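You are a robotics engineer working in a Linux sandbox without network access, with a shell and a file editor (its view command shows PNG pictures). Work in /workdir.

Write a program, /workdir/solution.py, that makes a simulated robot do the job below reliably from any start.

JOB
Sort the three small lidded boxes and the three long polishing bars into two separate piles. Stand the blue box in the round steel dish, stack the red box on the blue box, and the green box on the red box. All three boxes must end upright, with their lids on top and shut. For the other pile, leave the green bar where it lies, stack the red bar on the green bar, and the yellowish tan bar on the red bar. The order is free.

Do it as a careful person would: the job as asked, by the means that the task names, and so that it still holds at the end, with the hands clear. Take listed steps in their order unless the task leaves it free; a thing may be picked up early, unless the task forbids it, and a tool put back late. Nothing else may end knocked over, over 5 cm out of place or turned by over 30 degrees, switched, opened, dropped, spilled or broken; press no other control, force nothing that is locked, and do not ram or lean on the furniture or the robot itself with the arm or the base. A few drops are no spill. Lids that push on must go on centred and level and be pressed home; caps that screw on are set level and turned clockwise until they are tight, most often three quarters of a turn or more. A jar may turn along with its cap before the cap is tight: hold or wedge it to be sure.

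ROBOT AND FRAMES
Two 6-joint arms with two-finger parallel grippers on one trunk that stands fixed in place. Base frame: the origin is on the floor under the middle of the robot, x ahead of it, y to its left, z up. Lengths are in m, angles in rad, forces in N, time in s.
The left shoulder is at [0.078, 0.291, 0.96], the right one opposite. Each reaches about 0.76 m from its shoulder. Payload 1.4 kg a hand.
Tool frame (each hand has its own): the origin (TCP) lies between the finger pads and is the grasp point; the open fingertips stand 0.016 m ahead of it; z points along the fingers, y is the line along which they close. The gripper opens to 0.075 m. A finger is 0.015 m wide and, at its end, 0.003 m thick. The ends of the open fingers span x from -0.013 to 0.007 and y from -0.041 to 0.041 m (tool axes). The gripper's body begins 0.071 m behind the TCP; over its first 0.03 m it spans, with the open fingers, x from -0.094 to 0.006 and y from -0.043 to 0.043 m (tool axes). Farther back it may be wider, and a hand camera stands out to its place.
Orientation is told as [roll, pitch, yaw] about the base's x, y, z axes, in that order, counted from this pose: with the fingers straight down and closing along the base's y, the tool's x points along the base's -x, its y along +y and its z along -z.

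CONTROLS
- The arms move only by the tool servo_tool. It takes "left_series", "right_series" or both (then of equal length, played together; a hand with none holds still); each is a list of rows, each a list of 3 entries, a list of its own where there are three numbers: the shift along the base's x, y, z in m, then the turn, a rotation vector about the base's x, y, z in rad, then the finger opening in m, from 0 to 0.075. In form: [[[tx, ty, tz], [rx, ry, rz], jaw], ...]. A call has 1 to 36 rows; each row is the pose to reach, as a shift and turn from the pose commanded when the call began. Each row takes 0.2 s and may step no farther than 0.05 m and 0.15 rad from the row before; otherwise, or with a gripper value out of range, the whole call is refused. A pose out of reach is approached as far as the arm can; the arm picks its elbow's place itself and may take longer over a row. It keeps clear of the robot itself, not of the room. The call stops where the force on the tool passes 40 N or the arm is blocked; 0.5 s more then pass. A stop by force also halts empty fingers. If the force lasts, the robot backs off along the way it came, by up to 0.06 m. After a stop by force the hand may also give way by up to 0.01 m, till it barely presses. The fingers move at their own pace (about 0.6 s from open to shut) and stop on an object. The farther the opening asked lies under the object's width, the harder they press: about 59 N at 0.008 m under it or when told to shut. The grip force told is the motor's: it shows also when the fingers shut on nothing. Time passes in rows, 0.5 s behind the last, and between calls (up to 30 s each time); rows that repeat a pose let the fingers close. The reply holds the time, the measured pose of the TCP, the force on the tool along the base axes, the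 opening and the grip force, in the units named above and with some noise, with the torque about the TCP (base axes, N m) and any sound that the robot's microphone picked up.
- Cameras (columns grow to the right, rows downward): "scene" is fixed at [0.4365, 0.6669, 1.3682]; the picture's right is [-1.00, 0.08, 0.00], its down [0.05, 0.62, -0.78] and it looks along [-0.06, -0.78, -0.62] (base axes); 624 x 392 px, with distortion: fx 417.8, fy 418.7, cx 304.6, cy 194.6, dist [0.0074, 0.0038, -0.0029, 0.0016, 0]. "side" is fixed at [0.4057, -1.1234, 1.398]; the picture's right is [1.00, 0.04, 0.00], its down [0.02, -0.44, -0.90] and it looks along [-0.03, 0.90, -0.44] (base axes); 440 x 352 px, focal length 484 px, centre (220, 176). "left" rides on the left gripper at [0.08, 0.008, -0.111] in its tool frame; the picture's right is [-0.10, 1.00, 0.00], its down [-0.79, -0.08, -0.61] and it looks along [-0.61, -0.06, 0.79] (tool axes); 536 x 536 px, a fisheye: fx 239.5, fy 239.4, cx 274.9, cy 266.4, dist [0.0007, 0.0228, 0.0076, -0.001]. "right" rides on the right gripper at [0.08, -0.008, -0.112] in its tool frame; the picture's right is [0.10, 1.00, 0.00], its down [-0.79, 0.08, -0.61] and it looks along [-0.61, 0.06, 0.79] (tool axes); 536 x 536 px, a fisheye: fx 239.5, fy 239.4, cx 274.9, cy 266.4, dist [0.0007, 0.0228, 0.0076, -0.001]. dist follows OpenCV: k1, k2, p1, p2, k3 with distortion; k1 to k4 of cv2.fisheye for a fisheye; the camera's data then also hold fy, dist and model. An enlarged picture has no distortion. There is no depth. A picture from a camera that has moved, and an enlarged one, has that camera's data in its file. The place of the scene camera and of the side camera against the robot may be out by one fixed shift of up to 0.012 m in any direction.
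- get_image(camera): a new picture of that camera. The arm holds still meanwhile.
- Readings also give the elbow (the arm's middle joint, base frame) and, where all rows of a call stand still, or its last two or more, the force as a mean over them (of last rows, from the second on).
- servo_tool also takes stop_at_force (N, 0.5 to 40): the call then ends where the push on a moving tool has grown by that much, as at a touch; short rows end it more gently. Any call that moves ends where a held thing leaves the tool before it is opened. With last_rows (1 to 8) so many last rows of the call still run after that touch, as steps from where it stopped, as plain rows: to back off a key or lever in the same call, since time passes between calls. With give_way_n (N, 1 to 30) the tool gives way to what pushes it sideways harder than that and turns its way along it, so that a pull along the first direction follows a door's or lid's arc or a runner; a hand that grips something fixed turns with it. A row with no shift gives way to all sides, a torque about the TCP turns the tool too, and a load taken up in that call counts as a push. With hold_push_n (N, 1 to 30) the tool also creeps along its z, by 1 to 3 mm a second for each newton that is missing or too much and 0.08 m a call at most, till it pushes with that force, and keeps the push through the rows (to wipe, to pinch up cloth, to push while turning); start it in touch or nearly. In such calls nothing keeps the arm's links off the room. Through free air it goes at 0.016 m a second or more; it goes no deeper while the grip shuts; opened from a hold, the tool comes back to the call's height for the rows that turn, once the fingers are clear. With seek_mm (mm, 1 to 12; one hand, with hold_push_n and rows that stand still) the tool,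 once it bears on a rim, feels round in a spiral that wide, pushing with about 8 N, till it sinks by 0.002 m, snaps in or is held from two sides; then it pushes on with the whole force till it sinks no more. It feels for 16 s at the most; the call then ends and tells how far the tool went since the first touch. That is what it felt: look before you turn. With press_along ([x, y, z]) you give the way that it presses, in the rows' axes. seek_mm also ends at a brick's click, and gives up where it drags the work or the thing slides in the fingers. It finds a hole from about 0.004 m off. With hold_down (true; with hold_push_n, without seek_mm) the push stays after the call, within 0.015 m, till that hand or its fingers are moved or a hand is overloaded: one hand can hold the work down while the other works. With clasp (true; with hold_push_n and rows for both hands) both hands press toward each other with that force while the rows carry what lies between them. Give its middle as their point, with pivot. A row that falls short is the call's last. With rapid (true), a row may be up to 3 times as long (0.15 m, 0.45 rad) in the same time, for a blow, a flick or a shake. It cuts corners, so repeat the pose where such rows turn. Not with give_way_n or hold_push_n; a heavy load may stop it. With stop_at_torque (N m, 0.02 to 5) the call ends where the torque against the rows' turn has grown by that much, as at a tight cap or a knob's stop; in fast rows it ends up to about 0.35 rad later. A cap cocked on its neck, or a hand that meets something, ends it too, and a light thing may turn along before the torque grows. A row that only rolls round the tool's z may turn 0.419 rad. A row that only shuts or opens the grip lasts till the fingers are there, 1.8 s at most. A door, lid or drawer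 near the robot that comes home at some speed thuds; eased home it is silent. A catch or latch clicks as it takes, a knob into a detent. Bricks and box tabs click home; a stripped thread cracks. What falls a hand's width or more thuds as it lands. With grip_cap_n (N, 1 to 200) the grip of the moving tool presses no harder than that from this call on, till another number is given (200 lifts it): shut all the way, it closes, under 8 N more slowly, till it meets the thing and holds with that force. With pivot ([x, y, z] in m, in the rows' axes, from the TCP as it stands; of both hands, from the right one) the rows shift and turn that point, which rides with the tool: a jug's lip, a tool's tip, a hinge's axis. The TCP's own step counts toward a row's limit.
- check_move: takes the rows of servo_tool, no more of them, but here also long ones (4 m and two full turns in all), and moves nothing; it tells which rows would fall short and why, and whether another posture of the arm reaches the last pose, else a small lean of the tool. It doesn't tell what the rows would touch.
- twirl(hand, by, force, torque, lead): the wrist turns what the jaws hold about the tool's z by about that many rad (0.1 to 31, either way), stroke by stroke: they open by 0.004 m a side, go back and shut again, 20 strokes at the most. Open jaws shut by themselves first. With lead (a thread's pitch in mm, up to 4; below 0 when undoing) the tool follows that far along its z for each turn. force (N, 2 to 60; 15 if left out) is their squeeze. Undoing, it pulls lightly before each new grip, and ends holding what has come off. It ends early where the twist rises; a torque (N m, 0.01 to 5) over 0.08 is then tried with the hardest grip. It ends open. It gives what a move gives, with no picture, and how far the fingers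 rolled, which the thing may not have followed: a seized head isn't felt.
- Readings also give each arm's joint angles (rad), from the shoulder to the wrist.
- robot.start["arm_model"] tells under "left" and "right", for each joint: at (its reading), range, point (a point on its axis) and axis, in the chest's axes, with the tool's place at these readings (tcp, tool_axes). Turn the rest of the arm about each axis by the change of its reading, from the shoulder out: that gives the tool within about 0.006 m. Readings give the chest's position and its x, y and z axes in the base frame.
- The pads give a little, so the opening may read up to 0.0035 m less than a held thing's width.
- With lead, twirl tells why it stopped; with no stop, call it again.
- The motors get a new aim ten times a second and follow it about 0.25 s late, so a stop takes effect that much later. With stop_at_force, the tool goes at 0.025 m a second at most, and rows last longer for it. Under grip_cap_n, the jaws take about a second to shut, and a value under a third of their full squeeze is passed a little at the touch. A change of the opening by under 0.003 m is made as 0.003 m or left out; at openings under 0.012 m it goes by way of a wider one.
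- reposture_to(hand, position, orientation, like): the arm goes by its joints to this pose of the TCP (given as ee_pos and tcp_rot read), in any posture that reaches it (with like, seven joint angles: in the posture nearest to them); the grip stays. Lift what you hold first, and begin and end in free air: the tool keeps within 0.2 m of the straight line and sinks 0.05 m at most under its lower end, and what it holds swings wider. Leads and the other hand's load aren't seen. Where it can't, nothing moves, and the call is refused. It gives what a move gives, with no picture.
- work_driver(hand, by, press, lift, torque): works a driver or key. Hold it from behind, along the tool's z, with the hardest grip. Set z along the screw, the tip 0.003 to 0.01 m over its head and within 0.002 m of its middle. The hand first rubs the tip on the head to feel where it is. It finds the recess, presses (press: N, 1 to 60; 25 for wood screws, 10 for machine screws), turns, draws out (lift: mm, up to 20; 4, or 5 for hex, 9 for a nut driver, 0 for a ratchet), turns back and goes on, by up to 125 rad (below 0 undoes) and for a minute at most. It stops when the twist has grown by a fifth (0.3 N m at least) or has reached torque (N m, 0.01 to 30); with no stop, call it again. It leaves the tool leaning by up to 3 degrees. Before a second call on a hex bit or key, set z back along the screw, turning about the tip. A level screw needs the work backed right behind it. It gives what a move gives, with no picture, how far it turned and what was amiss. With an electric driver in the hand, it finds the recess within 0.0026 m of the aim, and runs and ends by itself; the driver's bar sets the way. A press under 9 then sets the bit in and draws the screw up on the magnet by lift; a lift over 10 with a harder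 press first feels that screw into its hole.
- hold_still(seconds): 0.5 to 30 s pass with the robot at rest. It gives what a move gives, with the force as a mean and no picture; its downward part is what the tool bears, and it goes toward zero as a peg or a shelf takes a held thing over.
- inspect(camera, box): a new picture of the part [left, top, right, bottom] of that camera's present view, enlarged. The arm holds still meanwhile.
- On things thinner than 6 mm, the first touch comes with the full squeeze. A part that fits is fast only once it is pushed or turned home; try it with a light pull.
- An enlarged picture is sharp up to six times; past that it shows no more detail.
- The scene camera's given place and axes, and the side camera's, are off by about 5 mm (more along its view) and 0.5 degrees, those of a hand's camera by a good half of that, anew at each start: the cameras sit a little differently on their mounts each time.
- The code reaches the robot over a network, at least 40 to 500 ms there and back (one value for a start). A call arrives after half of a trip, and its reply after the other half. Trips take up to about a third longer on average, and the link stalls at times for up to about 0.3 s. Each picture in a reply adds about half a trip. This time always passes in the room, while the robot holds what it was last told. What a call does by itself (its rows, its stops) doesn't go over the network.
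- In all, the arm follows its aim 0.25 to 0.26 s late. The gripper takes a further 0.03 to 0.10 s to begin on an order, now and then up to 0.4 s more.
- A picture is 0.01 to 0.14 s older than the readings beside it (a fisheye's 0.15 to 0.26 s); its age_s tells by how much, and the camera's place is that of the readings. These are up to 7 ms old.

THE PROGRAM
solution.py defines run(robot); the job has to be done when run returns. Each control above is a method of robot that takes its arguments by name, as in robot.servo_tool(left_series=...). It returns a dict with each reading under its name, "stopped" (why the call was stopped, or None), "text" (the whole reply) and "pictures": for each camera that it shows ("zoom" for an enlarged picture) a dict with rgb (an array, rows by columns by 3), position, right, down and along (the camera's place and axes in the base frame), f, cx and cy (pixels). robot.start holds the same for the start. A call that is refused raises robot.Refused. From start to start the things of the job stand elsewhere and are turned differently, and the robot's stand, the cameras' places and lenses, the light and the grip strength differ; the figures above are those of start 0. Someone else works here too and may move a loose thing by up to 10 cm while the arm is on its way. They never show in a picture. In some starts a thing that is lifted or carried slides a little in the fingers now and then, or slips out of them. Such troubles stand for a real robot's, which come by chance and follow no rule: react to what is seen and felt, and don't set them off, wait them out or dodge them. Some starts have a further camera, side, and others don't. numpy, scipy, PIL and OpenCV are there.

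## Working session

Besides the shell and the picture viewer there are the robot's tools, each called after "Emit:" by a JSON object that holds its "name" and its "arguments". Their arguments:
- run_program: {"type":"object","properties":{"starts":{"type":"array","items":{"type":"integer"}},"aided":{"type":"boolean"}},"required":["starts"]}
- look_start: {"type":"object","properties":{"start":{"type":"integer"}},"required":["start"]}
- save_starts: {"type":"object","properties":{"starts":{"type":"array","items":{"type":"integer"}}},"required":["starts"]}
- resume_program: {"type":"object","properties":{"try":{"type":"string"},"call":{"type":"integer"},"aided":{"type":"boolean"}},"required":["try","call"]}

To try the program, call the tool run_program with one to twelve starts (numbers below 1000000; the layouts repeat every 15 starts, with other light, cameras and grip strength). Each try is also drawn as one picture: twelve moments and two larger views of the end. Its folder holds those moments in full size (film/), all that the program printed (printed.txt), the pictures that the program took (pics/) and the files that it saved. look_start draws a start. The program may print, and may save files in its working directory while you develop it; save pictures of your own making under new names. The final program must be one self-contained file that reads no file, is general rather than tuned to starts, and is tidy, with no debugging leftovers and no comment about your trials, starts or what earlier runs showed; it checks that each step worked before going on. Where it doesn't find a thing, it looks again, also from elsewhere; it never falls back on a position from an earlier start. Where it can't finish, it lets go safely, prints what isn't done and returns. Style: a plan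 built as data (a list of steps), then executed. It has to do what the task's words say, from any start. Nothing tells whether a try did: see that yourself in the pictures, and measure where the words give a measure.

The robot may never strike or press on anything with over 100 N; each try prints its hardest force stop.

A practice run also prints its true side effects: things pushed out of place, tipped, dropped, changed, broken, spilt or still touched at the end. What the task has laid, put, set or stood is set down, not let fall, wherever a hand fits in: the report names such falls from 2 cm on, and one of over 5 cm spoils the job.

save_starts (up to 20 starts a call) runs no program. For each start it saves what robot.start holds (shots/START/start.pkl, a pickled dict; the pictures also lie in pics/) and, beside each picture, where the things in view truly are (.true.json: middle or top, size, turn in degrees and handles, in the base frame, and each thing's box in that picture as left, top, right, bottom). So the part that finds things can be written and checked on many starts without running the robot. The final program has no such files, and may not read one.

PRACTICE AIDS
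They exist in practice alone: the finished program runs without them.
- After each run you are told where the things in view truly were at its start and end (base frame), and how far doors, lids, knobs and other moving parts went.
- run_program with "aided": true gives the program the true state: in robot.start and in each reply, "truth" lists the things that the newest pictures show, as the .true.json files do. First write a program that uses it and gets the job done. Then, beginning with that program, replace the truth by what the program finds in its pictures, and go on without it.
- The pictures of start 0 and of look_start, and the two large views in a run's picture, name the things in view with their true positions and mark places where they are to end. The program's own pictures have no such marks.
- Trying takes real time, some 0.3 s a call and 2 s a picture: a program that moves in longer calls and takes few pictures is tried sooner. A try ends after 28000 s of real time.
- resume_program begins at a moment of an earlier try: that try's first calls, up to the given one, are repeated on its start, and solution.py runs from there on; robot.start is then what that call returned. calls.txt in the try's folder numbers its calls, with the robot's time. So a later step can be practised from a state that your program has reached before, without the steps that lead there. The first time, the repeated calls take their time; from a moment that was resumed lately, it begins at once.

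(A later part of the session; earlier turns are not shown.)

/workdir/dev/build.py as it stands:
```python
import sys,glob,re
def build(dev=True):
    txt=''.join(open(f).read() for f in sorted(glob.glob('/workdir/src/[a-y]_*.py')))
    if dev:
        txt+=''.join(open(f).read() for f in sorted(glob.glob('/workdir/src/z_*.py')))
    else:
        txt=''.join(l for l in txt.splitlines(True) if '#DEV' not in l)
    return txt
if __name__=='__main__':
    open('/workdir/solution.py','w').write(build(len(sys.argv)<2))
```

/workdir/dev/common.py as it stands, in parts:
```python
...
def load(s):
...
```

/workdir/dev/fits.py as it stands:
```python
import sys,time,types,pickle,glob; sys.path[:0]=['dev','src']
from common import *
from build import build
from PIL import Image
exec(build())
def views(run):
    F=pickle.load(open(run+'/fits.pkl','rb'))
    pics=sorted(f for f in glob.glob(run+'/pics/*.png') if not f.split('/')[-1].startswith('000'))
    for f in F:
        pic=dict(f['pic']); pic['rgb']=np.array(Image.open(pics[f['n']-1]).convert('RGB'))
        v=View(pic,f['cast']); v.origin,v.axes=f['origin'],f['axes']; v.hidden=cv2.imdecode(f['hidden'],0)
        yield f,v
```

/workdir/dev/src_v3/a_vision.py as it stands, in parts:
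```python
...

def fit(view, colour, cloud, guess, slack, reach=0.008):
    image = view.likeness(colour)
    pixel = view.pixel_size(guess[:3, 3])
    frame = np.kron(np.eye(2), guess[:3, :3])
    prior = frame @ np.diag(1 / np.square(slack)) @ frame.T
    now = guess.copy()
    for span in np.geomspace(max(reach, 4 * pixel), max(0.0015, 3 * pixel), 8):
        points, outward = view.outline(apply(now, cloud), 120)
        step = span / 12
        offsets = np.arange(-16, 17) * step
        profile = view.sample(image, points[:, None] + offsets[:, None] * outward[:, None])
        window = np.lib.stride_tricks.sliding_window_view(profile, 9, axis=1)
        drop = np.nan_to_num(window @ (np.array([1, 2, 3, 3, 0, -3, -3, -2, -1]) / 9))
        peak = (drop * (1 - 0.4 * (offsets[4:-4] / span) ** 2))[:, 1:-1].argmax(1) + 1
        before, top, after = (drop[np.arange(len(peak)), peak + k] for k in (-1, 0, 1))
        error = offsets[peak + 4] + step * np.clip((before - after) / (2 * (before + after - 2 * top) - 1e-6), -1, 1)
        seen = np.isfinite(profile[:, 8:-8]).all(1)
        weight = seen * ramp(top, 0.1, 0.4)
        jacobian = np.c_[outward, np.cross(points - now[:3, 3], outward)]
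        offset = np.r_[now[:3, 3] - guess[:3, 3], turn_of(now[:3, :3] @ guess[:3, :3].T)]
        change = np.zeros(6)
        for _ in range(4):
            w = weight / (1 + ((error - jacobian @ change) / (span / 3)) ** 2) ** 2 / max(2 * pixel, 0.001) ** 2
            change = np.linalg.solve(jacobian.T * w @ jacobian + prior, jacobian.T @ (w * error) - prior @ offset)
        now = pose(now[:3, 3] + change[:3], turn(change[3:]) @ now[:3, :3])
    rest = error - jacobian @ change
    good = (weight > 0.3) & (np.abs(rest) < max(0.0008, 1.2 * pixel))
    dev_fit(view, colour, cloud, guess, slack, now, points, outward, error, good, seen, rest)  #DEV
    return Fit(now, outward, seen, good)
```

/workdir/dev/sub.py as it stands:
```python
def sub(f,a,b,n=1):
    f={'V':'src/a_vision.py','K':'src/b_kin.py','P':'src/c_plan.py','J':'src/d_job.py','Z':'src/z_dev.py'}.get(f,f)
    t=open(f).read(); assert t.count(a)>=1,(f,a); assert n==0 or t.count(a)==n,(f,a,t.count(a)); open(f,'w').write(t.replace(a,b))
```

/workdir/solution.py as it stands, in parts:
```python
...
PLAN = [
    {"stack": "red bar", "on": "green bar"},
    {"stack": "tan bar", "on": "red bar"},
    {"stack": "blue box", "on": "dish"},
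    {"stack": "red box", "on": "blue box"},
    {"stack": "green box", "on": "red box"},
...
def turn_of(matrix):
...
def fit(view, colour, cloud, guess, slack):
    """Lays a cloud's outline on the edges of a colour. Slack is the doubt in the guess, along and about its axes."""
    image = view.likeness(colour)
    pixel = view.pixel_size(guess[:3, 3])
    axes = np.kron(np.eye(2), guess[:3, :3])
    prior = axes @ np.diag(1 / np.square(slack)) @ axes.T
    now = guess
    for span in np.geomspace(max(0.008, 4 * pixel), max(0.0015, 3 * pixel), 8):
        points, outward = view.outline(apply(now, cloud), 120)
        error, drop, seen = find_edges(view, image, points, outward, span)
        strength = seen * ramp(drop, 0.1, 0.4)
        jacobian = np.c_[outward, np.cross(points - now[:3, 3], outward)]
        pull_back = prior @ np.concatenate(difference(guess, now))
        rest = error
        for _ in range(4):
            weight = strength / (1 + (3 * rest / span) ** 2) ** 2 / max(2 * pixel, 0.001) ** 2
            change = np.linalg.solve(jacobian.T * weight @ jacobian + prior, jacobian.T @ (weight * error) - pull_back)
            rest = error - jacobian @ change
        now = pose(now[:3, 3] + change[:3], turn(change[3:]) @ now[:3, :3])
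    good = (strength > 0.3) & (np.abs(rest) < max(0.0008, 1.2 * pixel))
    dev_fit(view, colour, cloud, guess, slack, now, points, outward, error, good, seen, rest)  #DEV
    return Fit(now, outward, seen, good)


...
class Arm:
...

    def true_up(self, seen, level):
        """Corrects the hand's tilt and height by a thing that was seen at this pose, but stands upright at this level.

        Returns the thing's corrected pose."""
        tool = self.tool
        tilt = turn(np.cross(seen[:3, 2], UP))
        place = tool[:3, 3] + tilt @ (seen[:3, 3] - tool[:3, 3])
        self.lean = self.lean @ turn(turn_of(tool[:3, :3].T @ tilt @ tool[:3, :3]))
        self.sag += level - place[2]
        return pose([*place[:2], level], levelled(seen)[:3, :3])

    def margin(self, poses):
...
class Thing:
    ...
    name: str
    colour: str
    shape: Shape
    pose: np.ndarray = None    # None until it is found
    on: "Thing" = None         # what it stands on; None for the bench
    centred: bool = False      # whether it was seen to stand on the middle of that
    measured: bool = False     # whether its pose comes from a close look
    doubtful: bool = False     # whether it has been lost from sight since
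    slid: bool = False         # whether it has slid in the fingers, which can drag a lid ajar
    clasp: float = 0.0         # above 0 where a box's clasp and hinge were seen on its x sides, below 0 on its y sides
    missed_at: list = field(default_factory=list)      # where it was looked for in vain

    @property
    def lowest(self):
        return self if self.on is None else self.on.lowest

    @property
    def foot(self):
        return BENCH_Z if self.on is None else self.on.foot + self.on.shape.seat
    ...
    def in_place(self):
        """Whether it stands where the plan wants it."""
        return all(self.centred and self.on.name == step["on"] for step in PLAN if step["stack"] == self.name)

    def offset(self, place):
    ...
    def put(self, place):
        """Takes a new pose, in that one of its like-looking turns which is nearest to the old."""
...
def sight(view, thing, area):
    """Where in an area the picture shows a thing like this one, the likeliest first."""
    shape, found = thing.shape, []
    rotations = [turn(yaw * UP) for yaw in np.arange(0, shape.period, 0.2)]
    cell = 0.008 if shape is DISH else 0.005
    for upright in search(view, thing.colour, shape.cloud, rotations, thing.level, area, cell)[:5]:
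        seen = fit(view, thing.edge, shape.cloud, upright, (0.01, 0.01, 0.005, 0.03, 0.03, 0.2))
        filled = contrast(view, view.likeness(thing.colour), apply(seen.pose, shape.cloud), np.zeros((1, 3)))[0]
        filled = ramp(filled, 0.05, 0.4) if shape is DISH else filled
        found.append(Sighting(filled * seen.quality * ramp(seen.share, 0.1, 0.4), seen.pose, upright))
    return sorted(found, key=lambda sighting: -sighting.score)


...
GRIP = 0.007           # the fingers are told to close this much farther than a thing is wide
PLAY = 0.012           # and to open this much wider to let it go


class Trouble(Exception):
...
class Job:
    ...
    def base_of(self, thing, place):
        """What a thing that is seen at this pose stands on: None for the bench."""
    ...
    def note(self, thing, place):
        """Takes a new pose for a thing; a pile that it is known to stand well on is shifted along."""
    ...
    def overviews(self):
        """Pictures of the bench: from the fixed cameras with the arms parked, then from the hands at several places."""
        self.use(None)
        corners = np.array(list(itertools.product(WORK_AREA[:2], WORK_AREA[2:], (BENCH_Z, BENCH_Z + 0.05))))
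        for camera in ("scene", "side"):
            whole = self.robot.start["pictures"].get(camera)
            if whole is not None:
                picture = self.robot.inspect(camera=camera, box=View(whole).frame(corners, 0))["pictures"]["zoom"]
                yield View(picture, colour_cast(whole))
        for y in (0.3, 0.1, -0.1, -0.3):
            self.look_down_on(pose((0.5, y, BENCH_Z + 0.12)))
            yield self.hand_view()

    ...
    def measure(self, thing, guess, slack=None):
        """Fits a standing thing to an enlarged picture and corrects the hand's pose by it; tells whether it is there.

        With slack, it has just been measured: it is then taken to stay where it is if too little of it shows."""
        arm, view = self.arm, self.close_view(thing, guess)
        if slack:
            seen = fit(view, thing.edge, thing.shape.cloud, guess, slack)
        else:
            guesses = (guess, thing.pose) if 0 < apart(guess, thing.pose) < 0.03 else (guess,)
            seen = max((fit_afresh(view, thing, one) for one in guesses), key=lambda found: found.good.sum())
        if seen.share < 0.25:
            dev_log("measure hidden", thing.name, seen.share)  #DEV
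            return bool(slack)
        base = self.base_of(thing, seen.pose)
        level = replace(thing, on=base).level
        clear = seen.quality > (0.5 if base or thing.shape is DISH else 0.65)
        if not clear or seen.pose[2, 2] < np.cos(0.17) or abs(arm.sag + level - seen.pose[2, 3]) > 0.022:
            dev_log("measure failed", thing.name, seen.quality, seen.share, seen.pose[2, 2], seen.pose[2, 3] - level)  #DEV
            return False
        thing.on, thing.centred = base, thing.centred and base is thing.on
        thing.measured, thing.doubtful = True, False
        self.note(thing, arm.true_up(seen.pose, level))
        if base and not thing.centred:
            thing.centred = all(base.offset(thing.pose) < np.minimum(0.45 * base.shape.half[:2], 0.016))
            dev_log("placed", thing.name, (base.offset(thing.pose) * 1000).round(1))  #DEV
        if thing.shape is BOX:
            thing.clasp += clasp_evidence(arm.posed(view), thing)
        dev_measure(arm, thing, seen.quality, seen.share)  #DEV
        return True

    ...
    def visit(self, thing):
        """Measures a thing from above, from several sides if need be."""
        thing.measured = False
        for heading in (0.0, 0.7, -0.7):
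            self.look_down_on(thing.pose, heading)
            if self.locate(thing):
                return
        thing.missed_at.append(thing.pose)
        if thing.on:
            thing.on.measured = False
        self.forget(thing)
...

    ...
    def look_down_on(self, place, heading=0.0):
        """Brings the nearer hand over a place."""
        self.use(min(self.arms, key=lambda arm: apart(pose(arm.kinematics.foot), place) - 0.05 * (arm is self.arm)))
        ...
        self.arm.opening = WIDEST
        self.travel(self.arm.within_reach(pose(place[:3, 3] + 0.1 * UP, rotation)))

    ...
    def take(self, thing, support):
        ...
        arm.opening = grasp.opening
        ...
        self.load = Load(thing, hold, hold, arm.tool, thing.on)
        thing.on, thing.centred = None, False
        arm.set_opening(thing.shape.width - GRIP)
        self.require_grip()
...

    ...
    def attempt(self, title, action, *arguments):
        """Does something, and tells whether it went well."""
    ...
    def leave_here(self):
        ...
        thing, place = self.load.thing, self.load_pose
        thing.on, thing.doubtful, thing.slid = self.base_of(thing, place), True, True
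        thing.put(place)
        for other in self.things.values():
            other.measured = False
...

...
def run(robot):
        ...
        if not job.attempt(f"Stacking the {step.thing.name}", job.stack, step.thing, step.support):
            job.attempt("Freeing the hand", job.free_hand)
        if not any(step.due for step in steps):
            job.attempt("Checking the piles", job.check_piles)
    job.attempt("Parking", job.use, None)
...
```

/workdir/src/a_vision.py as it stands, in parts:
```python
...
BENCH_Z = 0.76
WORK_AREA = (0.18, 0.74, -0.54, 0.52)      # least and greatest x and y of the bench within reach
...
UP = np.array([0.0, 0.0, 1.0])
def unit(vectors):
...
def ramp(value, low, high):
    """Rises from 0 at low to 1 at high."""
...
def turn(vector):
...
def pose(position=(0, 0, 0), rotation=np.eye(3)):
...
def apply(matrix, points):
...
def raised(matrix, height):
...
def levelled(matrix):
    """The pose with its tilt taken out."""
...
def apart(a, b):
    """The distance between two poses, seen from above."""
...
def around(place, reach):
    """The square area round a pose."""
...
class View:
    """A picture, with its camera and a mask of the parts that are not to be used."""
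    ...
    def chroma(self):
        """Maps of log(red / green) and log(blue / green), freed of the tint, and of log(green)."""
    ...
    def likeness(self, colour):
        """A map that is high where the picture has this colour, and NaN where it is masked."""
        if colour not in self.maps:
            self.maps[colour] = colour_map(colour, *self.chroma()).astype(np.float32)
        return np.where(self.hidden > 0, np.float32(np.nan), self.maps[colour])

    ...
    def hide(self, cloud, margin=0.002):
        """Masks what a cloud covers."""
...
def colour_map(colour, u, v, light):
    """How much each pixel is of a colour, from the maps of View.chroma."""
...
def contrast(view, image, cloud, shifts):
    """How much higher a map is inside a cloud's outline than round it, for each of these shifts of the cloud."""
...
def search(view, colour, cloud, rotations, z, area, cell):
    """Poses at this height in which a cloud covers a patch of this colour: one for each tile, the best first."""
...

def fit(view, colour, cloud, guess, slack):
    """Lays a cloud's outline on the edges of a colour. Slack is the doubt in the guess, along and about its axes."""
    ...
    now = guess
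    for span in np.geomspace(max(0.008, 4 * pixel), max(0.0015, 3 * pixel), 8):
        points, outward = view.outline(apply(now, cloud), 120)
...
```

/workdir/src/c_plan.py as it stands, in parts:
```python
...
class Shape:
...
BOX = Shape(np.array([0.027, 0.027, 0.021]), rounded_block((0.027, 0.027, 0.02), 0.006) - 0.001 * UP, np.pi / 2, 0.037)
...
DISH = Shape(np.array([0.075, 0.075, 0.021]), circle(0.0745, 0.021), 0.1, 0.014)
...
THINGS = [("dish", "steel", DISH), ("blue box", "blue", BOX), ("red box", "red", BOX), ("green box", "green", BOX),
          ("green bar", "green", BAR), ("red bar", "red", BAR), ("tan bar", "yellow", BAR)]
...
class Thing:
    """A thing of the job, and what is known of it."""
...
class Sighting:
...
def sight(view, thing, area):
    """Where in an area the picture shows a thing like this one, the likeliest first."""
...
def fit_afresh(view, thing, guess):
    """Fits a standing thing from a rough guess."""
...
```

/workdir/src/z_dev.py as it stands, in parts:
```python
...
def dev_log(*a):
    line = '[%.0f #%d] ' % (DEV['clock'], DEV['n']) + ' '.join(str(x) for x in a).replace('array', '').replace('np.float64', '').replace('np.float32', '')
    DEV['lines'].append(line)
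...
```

```bash
cd /workdir; python - <<'E'
exec(open('dev/sub.py').read())
sub('V','''            self.maps[colour] = colour_map(colour, *self.chroma()).astype(np.float32)
''','''            image = colour_map(colour, *self.chroma()).astype(np.float32)
            if colour in ("red", "green", "blue") and FILL:
                brass = cv2.dilate(colour_map("brass", *self.chroma()), np.ones((7, 7))) > 0.5
                image[brass] = cv2.morphologyEx(image, cv2.MORPH_CLOSE, np.ones((27, 27)))[brass]
            self.maps[colour] = image
''')
sub('V','def fit(view, colour, cloud, guess, slack):','def fit(view, colour, cloud, guess, slack, reach=0.008):')
sub('V','max(0.008, 4 * pixel)','max(reach, 4 * pixel)')
E
cat > dev/t_robust.py <<'E'
exec(open('dev/fits.py').read())
def sight2(view,thing,area,lifts,reach,zs):
    shape,found=thing.shape,[]
    rotations=[turn(yaw*UP) for yaw in np.arange(0,shape.period,0.2)]
    for lift in lifts:
        for upright in search(view,thing.colour,shape.cloud,rotations,thing.level+lift,area,0.008 if shape is DISH else 0.005)[:5 if len(lifts)==1 else 3]:
            seen=fit(view,thing.edge,shape.cloud,upright,(0.01,0.01,zs,0.03,0.03,0.2),reach)
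            filled=contrast(view,view.likeness(thing.colour),apply(seen.pose,shape.cloud),np.zeros((1,3)))[0]
            filled=ramp(filled,0.05,0.4) if shape is DISH else filled
            found.append(Sighting(filled*seen.quality*ramp(seen.share,0.1,0.4),seen.pose,upright))
    return sorted(found,key=lambda s:-s.score)
VAR={'now':(0,(0,),.008,.005),'fill':(1,(0,),.008,.005),'fill+reach':(1,(0,),.016,.01),'fill+lifts':(1,(0,-.015,.015),.008,.005)}
rng=np.random.default_rng(0); R={k:[] for k in VAR}; tags=[]
for r in sorted(sum((glob.glob(p) for p in sys.argv[2:]),[])):
    log=open(r+'/log.txt').read(); last={}
    import re
    loc={int(n)+1 for n in re.findall(r'#(\d+)\] locate',log)}
    ok={int(n):name for n,name,q,e in re.findall(r'#(\d+)\] measure (dish|\w+ \w+) \[.* q (\S+) .*err \[(.*?)\]',log) if float(q)>0.62}
    for f,v in views(r):
        if f['n'] in loc and f['n'] in ok and f['slack'][3]==0.06: last[f['n']]=(f,v)
    for n,(f,v) in last.items():
        name=ok[n]; _,col,sh=[t for t in THINGS if t[0]==name][0]
        z=f['truth'][name][0][2]; loaded=re.search(r'#%d\] hold'%n,log) is not None
        if not loaded and rng.random()>0.25: continue
        tcp=v.origin+0.1365*v.axes[2]; about=lambda Rm,dz:pose(tcp+dz*UP)@pose(rotation=Rm)@pose(-tcp)
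        N=about(turn(np.cross(f['now'][:3,2],UP)),0); N=raised(N,z-(N@f['now'])[2,3])
        sgn=rng.choice([-1,1]); ax=unit(v.axes[0]*[1,1,0]+rng.normal(0,.4,3)*[1,1,0])
        P=about(turn(ax*np.radians(6)*sgn),0.012*rng.choice([-1,1]))@N
        v.origin,v.axes=apply(P,v.origin),v.axes@P[:3,:3].T; ref=P@f['now']
        base=Thing('','',Shape(np.zeros(3),None,1,z-sh.half[2]-BENCH_Z)); th=Thing(name,col,sh,levelled(N@f['now']),on=base)
        for k,(FILL,lifts,reach,zs) in VAR.items():
            v.maps={}; S=[s for s in sight2(v,th,around(th.pose,0.1),lifts,reach,zs) if s.score>0.2]; res=(0,np.inf)
            for g in [s.fitted for s in S[:2]]+[th.pose]:
                gs=(g,th.pose) if 0<apart(g,th.pose)<0.03 else (g,)
                s=max((fit_afresh(v,th,one) for one in gs),key=lambda x:x.good.sum())
                if s.quality>0.5: res=(s.quality,np.linalg.norm((s.pose-ref)[:3,3])*1000); break
            R[k].append(res)
        tags.append((r[5:],n,name,loaded))
pickle.dump((R,tags),open(sys.argv[1],'wb'))
E
cat > dev/t_robust2.py <<'E'
import pickle,numpy as np
(R1,t1),(R2,t2)=[pickle.load(open(f,'rb')) for f in ('/tmp/b1.pkl','/tmp/b2.pkl')]
R={k:np.array(R1[k]+R2[k]) for k in R1}; tags=t1+t2
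for name in sorted({t[2] for t in tags}):
    m=np.array([t[2]==name for t in tags]); print('%-10s n %3d '%(name,m.sum()),' | '.join('%s miss %d >4:%d >8:%d q5 %.2f'%(k,np.isinf(A[m,1]).sum(),((A[m,1]>4)&np.isfinite(A[m,1])).sum(),((A[m,1]>8)&np.isfinite(A[m,1])).sum(),np.percentile(A[m,0],5)) for k,A in R.items()))
k=list(R)[-1]
print([(t,R[k][i].round(2).tolist()) for i,t in enumerate(tags) if R[k][i,1]>5][:12])
E
time (python dev/t_robust.py /tmp/b1.pkl 'runs/018_*' 'runs/020_start4*' 'runs/020_start50' & python dev/t_robust.py /tmp/b2.pkl 'runs/019_*' 'runs/020_start5[1-4]'; wait); python dev/t_robust2.py
```

```text
blue box   n  51  now miss 0 >4:0 >8:0 q5 0.71 | fill miss 1 >4:0 >8:0 q5 0.68 | fill+reach miss 0 >4:0 >8:0 q5 0.72 | fill+lifts miss 0 >4:0 >8:0 q5 0.72
dish       n  41  now miss 1 >4:4 >8:2 q5 0.64 | fill miss 1 >4:4 >8:2 q5 0.64 | fill+reach miss 1 >4:4 >8:2 q5 0.64 | fill+lifts miss 0 >4:4 >8:1 q5 0.65
green bar  n  37  now miss 0 >4:0 >8:0 q5 0.99 | fill miss 0 >4:0 >8:0 q5 0.99 | fill+reach miss 0 >4:0 >8:0 q5 0.99 | fill+lifts miss 0 >4:0 >8:0 q5 0.99
green box  n   9  now miss 0 >4:0 >8:0 q5 0.97 | fill miss 0 >4:0 >8:0 q5 0.97 | fill+reach miss 0 >4:0 >8:0 q5 0.97 | fill+lifts miss 0 >4:0 >8:0 q5 0.97
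red bar    n  46  now miss 0 >4:1 >8:1 q5 0.97 | fill miss 0 >4:1 >8:1 q5 0.97 | fill+reach miss 0 >4:1 >8:1 q5 0.97 | fill+lifts miss 0 >4:1 >8:1 q5 0.97
red box    n  39  now miss 0 >4:1 >8:1 q5 0.91 | fill miss 0 >4:1 >8:1 q5 0.90 | fill+reach miss 0 >4:1 >8:1 q5 0.90 | fill+lifts miss 0 >4:1 >8:1 q5 0.90
tan bar    n   3  now miss 0 >4:0 >8:0 q5 0.94 | fill miss 0 >4:0 >8:0 q5 0.94 | fill+reach miss 0 >4:0 >8:0 q5 0.94 | fill+lifts miss 0 >4:0 >8:0 q5 0.94
[(('018_start23', 31, 'dish', False), [0.58, 6.11]), (('020_start49', 29, 'red bar', True), [0.99, 13.76]), (('019_start37', 72, 'red box', True), [0.92, 8.75]), (('019_start40', 46, 'dish', True), [0.66, 14.6]), (('020_start53', 45, 'dish', True), [0.65, 5.22])]
real	1m18.273s
user	2m26.351s
sys	0m6.740s
```

```bash
cd /workdir; cat > dev/t_53.py <<'E'
exec(open('dev/t_robust.py').read().split('rng=')[0])
r='runs/020_start53'
L=[(f,v) for f,v in views(r) if f['n']==59]
f,v=L[-1]; fh=L[0][0]
pics=sorted(p for p in glob.glob(r+'/pics/*.png') if not p.split('/')[-1].startswith('000'))
j=json.load(open(pics[57][:-4]+'.json')); st,_=load(53); pic=dict(st['pictures']['left']); pic['rgb']=np.array(Image.open(pics[57]).convert('RGB'))
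W=View(pic,f['cast']); W.origin,W.axes=v.origin,v.axes; W.hide(apply(fh['now'],BOX.cloud))
print('axes same',np.abs(np.array(f['pic']['along'])-j['along']).max() if 'along' in j else j.keys())
dish=Thing('','',DISH); th=Thing('blue box','blue',BOX,pose((0.5827,0.0078,0.795),turn(np.radians(76)*UP)),on=dish)
tcp=v.origin+0.1365*v.axes[2]
for k,(FILL,lifts,reach,zs) in VAR.items():
    for name,view in (('whole',W),('zoom',v)):
        view.maps={}; S=sight2(view,th,around(th.pose,0.16),lifts,reach,zs)
        s=fit_afresh(v,th,S[0].fitted); T=turn(np.cross(s.pose[:3,2],UP))
        print(k,name,[(round(x.score,2),x.fitted[:3,3].round(3)) for x in S[:2]],'-> q %.2f'%s.quality,s.pose[:3,3].round(3),'tilt %.1f'%np.degrees(np.arccos(s.pose[2,2])),(tcp+T@(s.pose[:3,3]-tcp)).round(3))
s=fit_afresh(v,th,th.pose); print('from memory',s.quality,s.pose[:3,3].round(3))
E
python dev/t_53.py | sed 's/np.float64//g; s/array//g'
```

```text
axes same 0.0
now whole [((0.67), ([0.589, 0.009, 0.807])), ((0.06), ([ 0.61 , -0.037,  0.792]))] -> q 0.83 [0.587 0.011 0.807] tilt 4.8 [0.582 0.014 0.807]
now zoom [((0.67), ([0.586, 0.011, 0.808])), ((0.13), ([ 0.615, -0.028,  0.791]))] -> q 0.83 [0.587 0.011 0.807] tilt 4.8 [0.582 0.014 0.807]
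fill whole [((0.67), ([0.589, 0.009, 0.807])), ((0.05), ([ 0.661, -0.018,  0.795]))] -> q 0.83 [0.587 0.011 0.807] tilt 4.8 [0.582 0.014 0.807]
fill zoom [((0.67), ([0.586, 0.011, 0.808])), ((0.06), ([ 0.614, -0.029,  0.791]))] -> q 0.83 [0.587 0.011 0.807] tilt 4.8 [0.582 0.014 0.807]
fill+reach whole [((0.66), ([0.588, 0.009, 0.807])), ((0.1), ([ 0.616, -0.019,  0.791]))] -> q 0.83 [0.587 0.011 0.807] tilt 4.8 [0.582 0.014 0.807]
fill+reach zoom [((0.62), ([0.585, 0.012, 0.809])), ((0.12), ([ 0.653, -0.014,  0.776]))] -> q 0.83 [0.587 0.011 0.807] tilt 4.8 [0.582 0.014 0.807]
fill+lifts whole [((0.67), ([0.589, 0.009, 0.807])), ((0.61), ([0.587, 0.01 , 0.808]))] -> q 0.83 [0.587 0.011 0.807] tilt 4.8 [0.582 0.014 0.807]
fill+lifts zoom [((0.67), ([0.586, 0.011, 0.808])), ((0.55), ([0.584, 0.012, 0.81 ]))] -> q 0.83 [0.587 0.011 0.807] tilt 4.8 [0.582 0.014 0.807]
from memory 0.8333333333333334 [0.587 0.011 0.807]
```

```bash
cd /workdir; grep "neighbour blue" runs/020_start53/log.txt | tail -2 | cut -c1-120; cat >> dev/t_53.py <<'E'
rng=np.random.default_rng(1); offs=rng.uniform(-.02,.02,(24,2))
for k,(FILL,lifts,reach,zs) in VAR.items():
    W.maps={}; o=[]
    for d in offs:
        S=sight2(W,th,around(pose([*d,0])@th.pose,0.16),lifts,reach,zs); o.append((S[0].score,np.linalg.norm(S[0].fitted[:3,3]-[0.587,0.011,0.807])*1000))
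    print(k,' '.join('%.2f/%.0f'%x for x in o))
E
python dev/t_53.py | tail -4
```

```text
[251 #49]   neighbour blue box [((0.29), ([ 0.597, -0.006]))]
[261 #51]   neighbour blue box [((0.37), ([0.57 , 0.011]))]
now 0.66/3 0.68/3 0.66/3 0.68/2 0.67/2 0.67/3 0.68/2 0.65/3 0.28/33 0.68/3 0.68/3 0.67/2 0.67/2 0.28/33 0.65/3 0.63/2 0.28/33 0.67/3 0.28/33 0.66/3 0.64/2 0.67/3 0.67/3 0.27/33
fill 0.66/3 0.68/3 0.66/3 0.68/2 0.69/3 0.67/3 0.68/2 0.65/3 0.67/3 0.68/3 0.68/3 0.67/3 0.67/2 0.67/3 0.68/3 0.69/3 0.69/3 0.67/3 0.67/3 0.66/3 0.69/3 0.67/3 0.67/3 0.69/3
fill+reach 0.68/3 0.66/2 0.67/2 0.66/2 0.66/2 0.66/2 0.66/2 0.66/2 0.65/2 0.66/2 0.66/2 0.65/2 0.67/3 0.66/2 0.67/2 0.66/2 0.66/2 0.66/2 0.66/2 0.67/2 0.67/2 0.66/2 0.66/2 0.67/2
fill+lifts 0.66/3 0.68/3 0.66/3 0.68/2 0.69/3 0.67/3 0.68/2 0.65/3 0.67/3 0.68/3 0.68/3 0.67/3 0.67/2 0.67/3 0.68/3 0.69/3 0.69/3 0.67/3 0.67/3 0.66/3 0.69/3 0.67/3 0.67/3 0.69/3
```

```bash
cd /workdir; python - <<'E'
exec(open('dev/sub.py').read())
sub('V','''            image = colour_map(colour, *self.chroma()).astype(np.float32)
            if colour in ("red", "green", "blue") and FILL:
                brass''','''            image = colour_map(colour, *self.chroma()).astype(np.float32)
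            if colour in ("red", "green", "blue"):     # a box's hinge and clasp must leave no holes in it
                brass''')
sub('V','''    """Lays a cloud's outline on the edges of a colour. Slack is the doubt in the guess, along and about its axes."""
''','''    """Lays a cloud's outline on the edges of a colour that are within reach of it.

    Slack is the doubt in the guess, along and about its own axes."""
''')
sub('P','''upright, (0.01, 0.01, 0.005, 0.03, 0.03, 0.2))''','''upright, (0.01, 0.01, 0.01, 0.03, 0.03, 0.2), 0.016)''')
sub('P','''    slid: bool = False         # whether it has slid in the fingers, which can drag a lid ajar
''','''    slid: bool = False         # whether it has slid in the fingers, which can drag a lid ajar
    fell: bool = False         # whether it got to its place by slipping out of them
''')
sub('P','''        """Whether it stands where the plan wants it."""
        return all(self.centred and self.on.name == step["on"] for step in PLAN if step["stack"] == self.name)
''','''        """Whether it has been set down where the plan wants it."""
        supports = [step["on"] for step in PLAN if step["stack"] == self.name]
        return not supports or (self.centred and not self.fell and self.on.name in supports)
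''')
sub('K','''    def true_up(self, seen, level):
        """Corrects the hand's tilt and height by a thing that was seen at this pose, but stands upright at this level.

        Returns the thing's corrected pose."""
        tool = self.tool
        tilt = turn(np.cross(seen[:3, 2], UP))
        place = tool[:3, 3] + tilt @ (seen[:3, 3] - tool[:3, 3])
        self.lean = self.lean @ turn(turn_of(tool[:3, :3].T @ tilt @ tool[:3, :3]))
        self.sag += level - place[2]
        return pose([*place[:2], level], levelled(seen)[:3, :3])
''','''    def righted(self, seen):
        """Where an upright thing is that was seen at this tilted pose, the tilt being the hand's own."""
        centre = self.tool[:3, 3]
        place = centre + turn(np.cross(seen[:3, 2], UP)) @ (seen[:3, 3] - centre)
        return pose(place, levelled(seen)[:3, :3])

    def true_up(self, seen, level):
        """Corrects the hand's tilt and height by a thing that was seen at this pose, but is upright at this level."""
        rise = level - self.righted(seen)[2, 3]
        self.lean = self.lean @ turn(np.cross(seen[:3, 2], UP) @ self.tool[:3, :3])
        self.sag += rise
''')
sub('J','''0 < apart(guess, thing.pose) < 0.03''','''0 < apart(guess, thing.pose) < 0.06''')
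sub('J','''        base = self.base_of(thing, seen.pose)
        level = replace(thing, on=base).level
        clear = seen.quality > (0.5 if base or thing.shape is DISH else 0.65)
        if not clear or seen.pose[2, 2] < np.cos(0.17) or abs(arm.sag + level - seen.pose[2, 3]) > 0.022:
''','''        place = arm.righted(seen.pose)
        base = self.base_of(thing, place)
        level = replace(thing, on=base).level
        clear = seen.quality > (0.5 if base or thing.shape is DISH else 0.65)
        if not clear or seen.pose[2, 2] < np.cos(0.17) or abs(arm.sag + level - place[2, 3]) > 0.022:
''')
sub('J','''        self.note(thing, arm.true_up(seen.pose, level))
''','''        arm.true_up(seen.pose, level)
        self.note(thing, place)
''')
sub('J','''        thing.on, thing.centred = None, False
        arm.set_opening''','''        thing.on, thing.centred, thing.fell = None, False, False
        arm.set_opening''')
sub('J','''        thing.on, thing.doubtful, thing.slid = self.base_of(thing, place), True, True
        thing.put(place)
''','''        thing.on = self.base_of(thing, place)
        thing.put(place)
        thing.doubtful, thing.slid, thing.fell = True, True, not self.gripping
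''')
sub('J','''        thing.measured = False
        for heading in (0.0, 0.7, -0.7):
            self.look_down_on(thing.pose, heading)
''','''        thing.measured = False
        height = max(thing.level + 0.1, OVER_ALL) if thing.doubtful else thing.level + 0.1
        for heading in (0.0, 0.7, -0.7):
            self.look_down_on(pose([*thing.pose[:2, 3], height]), heading)
''')
sub('J','''            self.look_down_on(pose((0.5, y, BENCH_Z + 0.12)))''','''            self.look_down_on(pose((0.5, y, OVER_ALL + 0.05)))''')
sub('J','''        """Brings the nearer hand over a place."""''','''        """Brings the nearer hand to a place, with its camera looking down."""''')
sub('J','''pose(place[:3, 3] + 0.1 * UP, rotation)))''','''pose(place[:3, 3], rotation)))''')
sub('J','''PLAY = 0.012           # and to open this much wider to let it go
''','''PLAY = 0.012           # and to open this much wider to let it go
OVER_ALL = BENCH_Z + 0.17      # a height at which the hand clears even a full pile
''')
sub('J','''            job.attempt("Freeing the hand", job.free_hand)
''','''            job.attempt("Freeing the hand", job.free_hand)
            step.thing.measured = step.support.measured = False
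''')
E
cat dev/t_search.py; python dev/build.py final; awk 'length>120{print FILENAME": "FNR": "length}' solution.py; python dev/build.py
```

```text
exec(open('dev/t_plan.py').read().split("if __name__")[0])
names=sys.argv[2:]; cam=sys.argv[1]; S={}
for s in range(60):
    st,T=load(s)
    if cam not in st['pictures']: continue
    p=st['pictures'][cam]; v=View(p,colour_cast(p))
    for n,col,sh in THINGS:
        if n not in names or n not in T: continue
        F=candidates(v,Thing(n,col,sh),WORK_AREA)
        ok=[f[0] for f in F if np.linalg.norm(f[2][:2,3]-T[n][0][:2])<0.035]; no=[f[0] for f in F if np.linalg.norm(f[2][:2,3]-T[n][0][:2])>0.045]
        S.setdefault(n,[]).append((max(ok,default=0),max(no,default=0),s))
for n,r in S.items():
    r=np.array(r); print(n,'true',np.percentile(r[:,0],[0,10,50]).round(2),'false',np.percentile(r[:,1],[50,90,100]).round(2),'bad',r[r[:,0]<np.maximum(r[:,1],0.2)].round(2).tolist())
```

```bash
cd /workdir; sed -i 's/F=candidates(v,Thing(n,col,sh),WORK_AREA)/F=[(f.score,f.fitted,f.upright) for f in sight(v,Thing(n,col,sh),WORK_AREA)]/' dev/t_search.py; cat > dev/t_survey.py <<'E'
exec(open('dev/t_plan.py').read().split("if __name__")[0])
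from PIL import Image
import re
S={}
for r in sorted(sum((glob.glob(p) for p in sys.argv[1:]),[])):
    s=int(r.split('start')[-1]); st,T=load(s)
    pics=sorted(p for p in glob.glob(r+'/pics/*.png') if not p.split('/')[-1].startswith('000'))
    F=[f for f in pickle.load(open(r+'/fits.pkl','rb')) if f['origin'][2]>1.3]
    f=F[0]; pic=dict(f['pic']); pic['rgb']=np.array(Image.open(pics[f['n']-1]).convert('RGB')); v=View(pic,f['cast'])
    for n,col,sh in THINGS:
        G=sight(v,Thing(n,col,sh),WORK_AREA); d=[np.linalg.norm(g.upright[:2,3]-T[n][0][:2]) for g in G]
        S.setdefault(n,[]).append((max([g.score for g,e in zip(G,d) if e<0.035],default=0),max([g.score for g,e in zip(G,d) if e>0.045],default=0),s))
for n,r in S.items():
    r=np.array(r); print(n,'true',np.percentile(r[:,0],[0,10,50]).round(2),'false',np.percentile(r[:,1],[50,90,100]).round(2),'close',r[r[:,0]<np.maximum(r[:,1],0.2)+0.15].round(2).tolist())
E
(timeout 560 python dev/t_survey.py 'runs/018_*' 'runs/019_*' 'runs/020_*' 'runs/015_*' > /tmp/s1.txt 2>&1 & timeout 560 python dev/t_search.py scene dish "blue box" "red box" "green box" "green bar" "red bar" "tan bar" > /tmp/s2.txt 2>&1; wait); cat /tmp/s1.txt; echo; cat /tmp/s2.txt
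```

```text
Traceback (most recent call last):
  File "/workdir/dev/t_survey.py", line 9, in <module>
    f=F[0]; pic=dict(f['pic']); pic['rgb']=np.array(Image.open(pics[f['n']-1]).convert('RGB')); v=View(pic,f['cast'])
      ~^^^
IndexError: list index out of range

dish true [0.3  0.76 0.88] false [0.28 0.47 0.59] bad []
blue box true [0.41 0.6  0.74] false [0.12 0.27 0.92] bad [[0.84, 0.92, 8.0], [0.82, 0.85, 53.0]]
red box true [0.54 0.67 0.86] false [0.2  0.34 0.87] bad []
green box true [0.36 0.79 0.91] false [0.14 0.17 0.22] bad []
green bar true [0.94 0.97 0.98] false [0.13 0.2  0.98] bad [[0.98, 0.98, 26.0]]
red bar true [0.   0.62 0.78] false [0.13 0.19 0.25] bad [[0.0, 0.25, 32.0], [0.17, 0.08, 40.0]]
tan bar true [0.45 0.78 0.89] false [0.1  0.22 0.86] bad []
```

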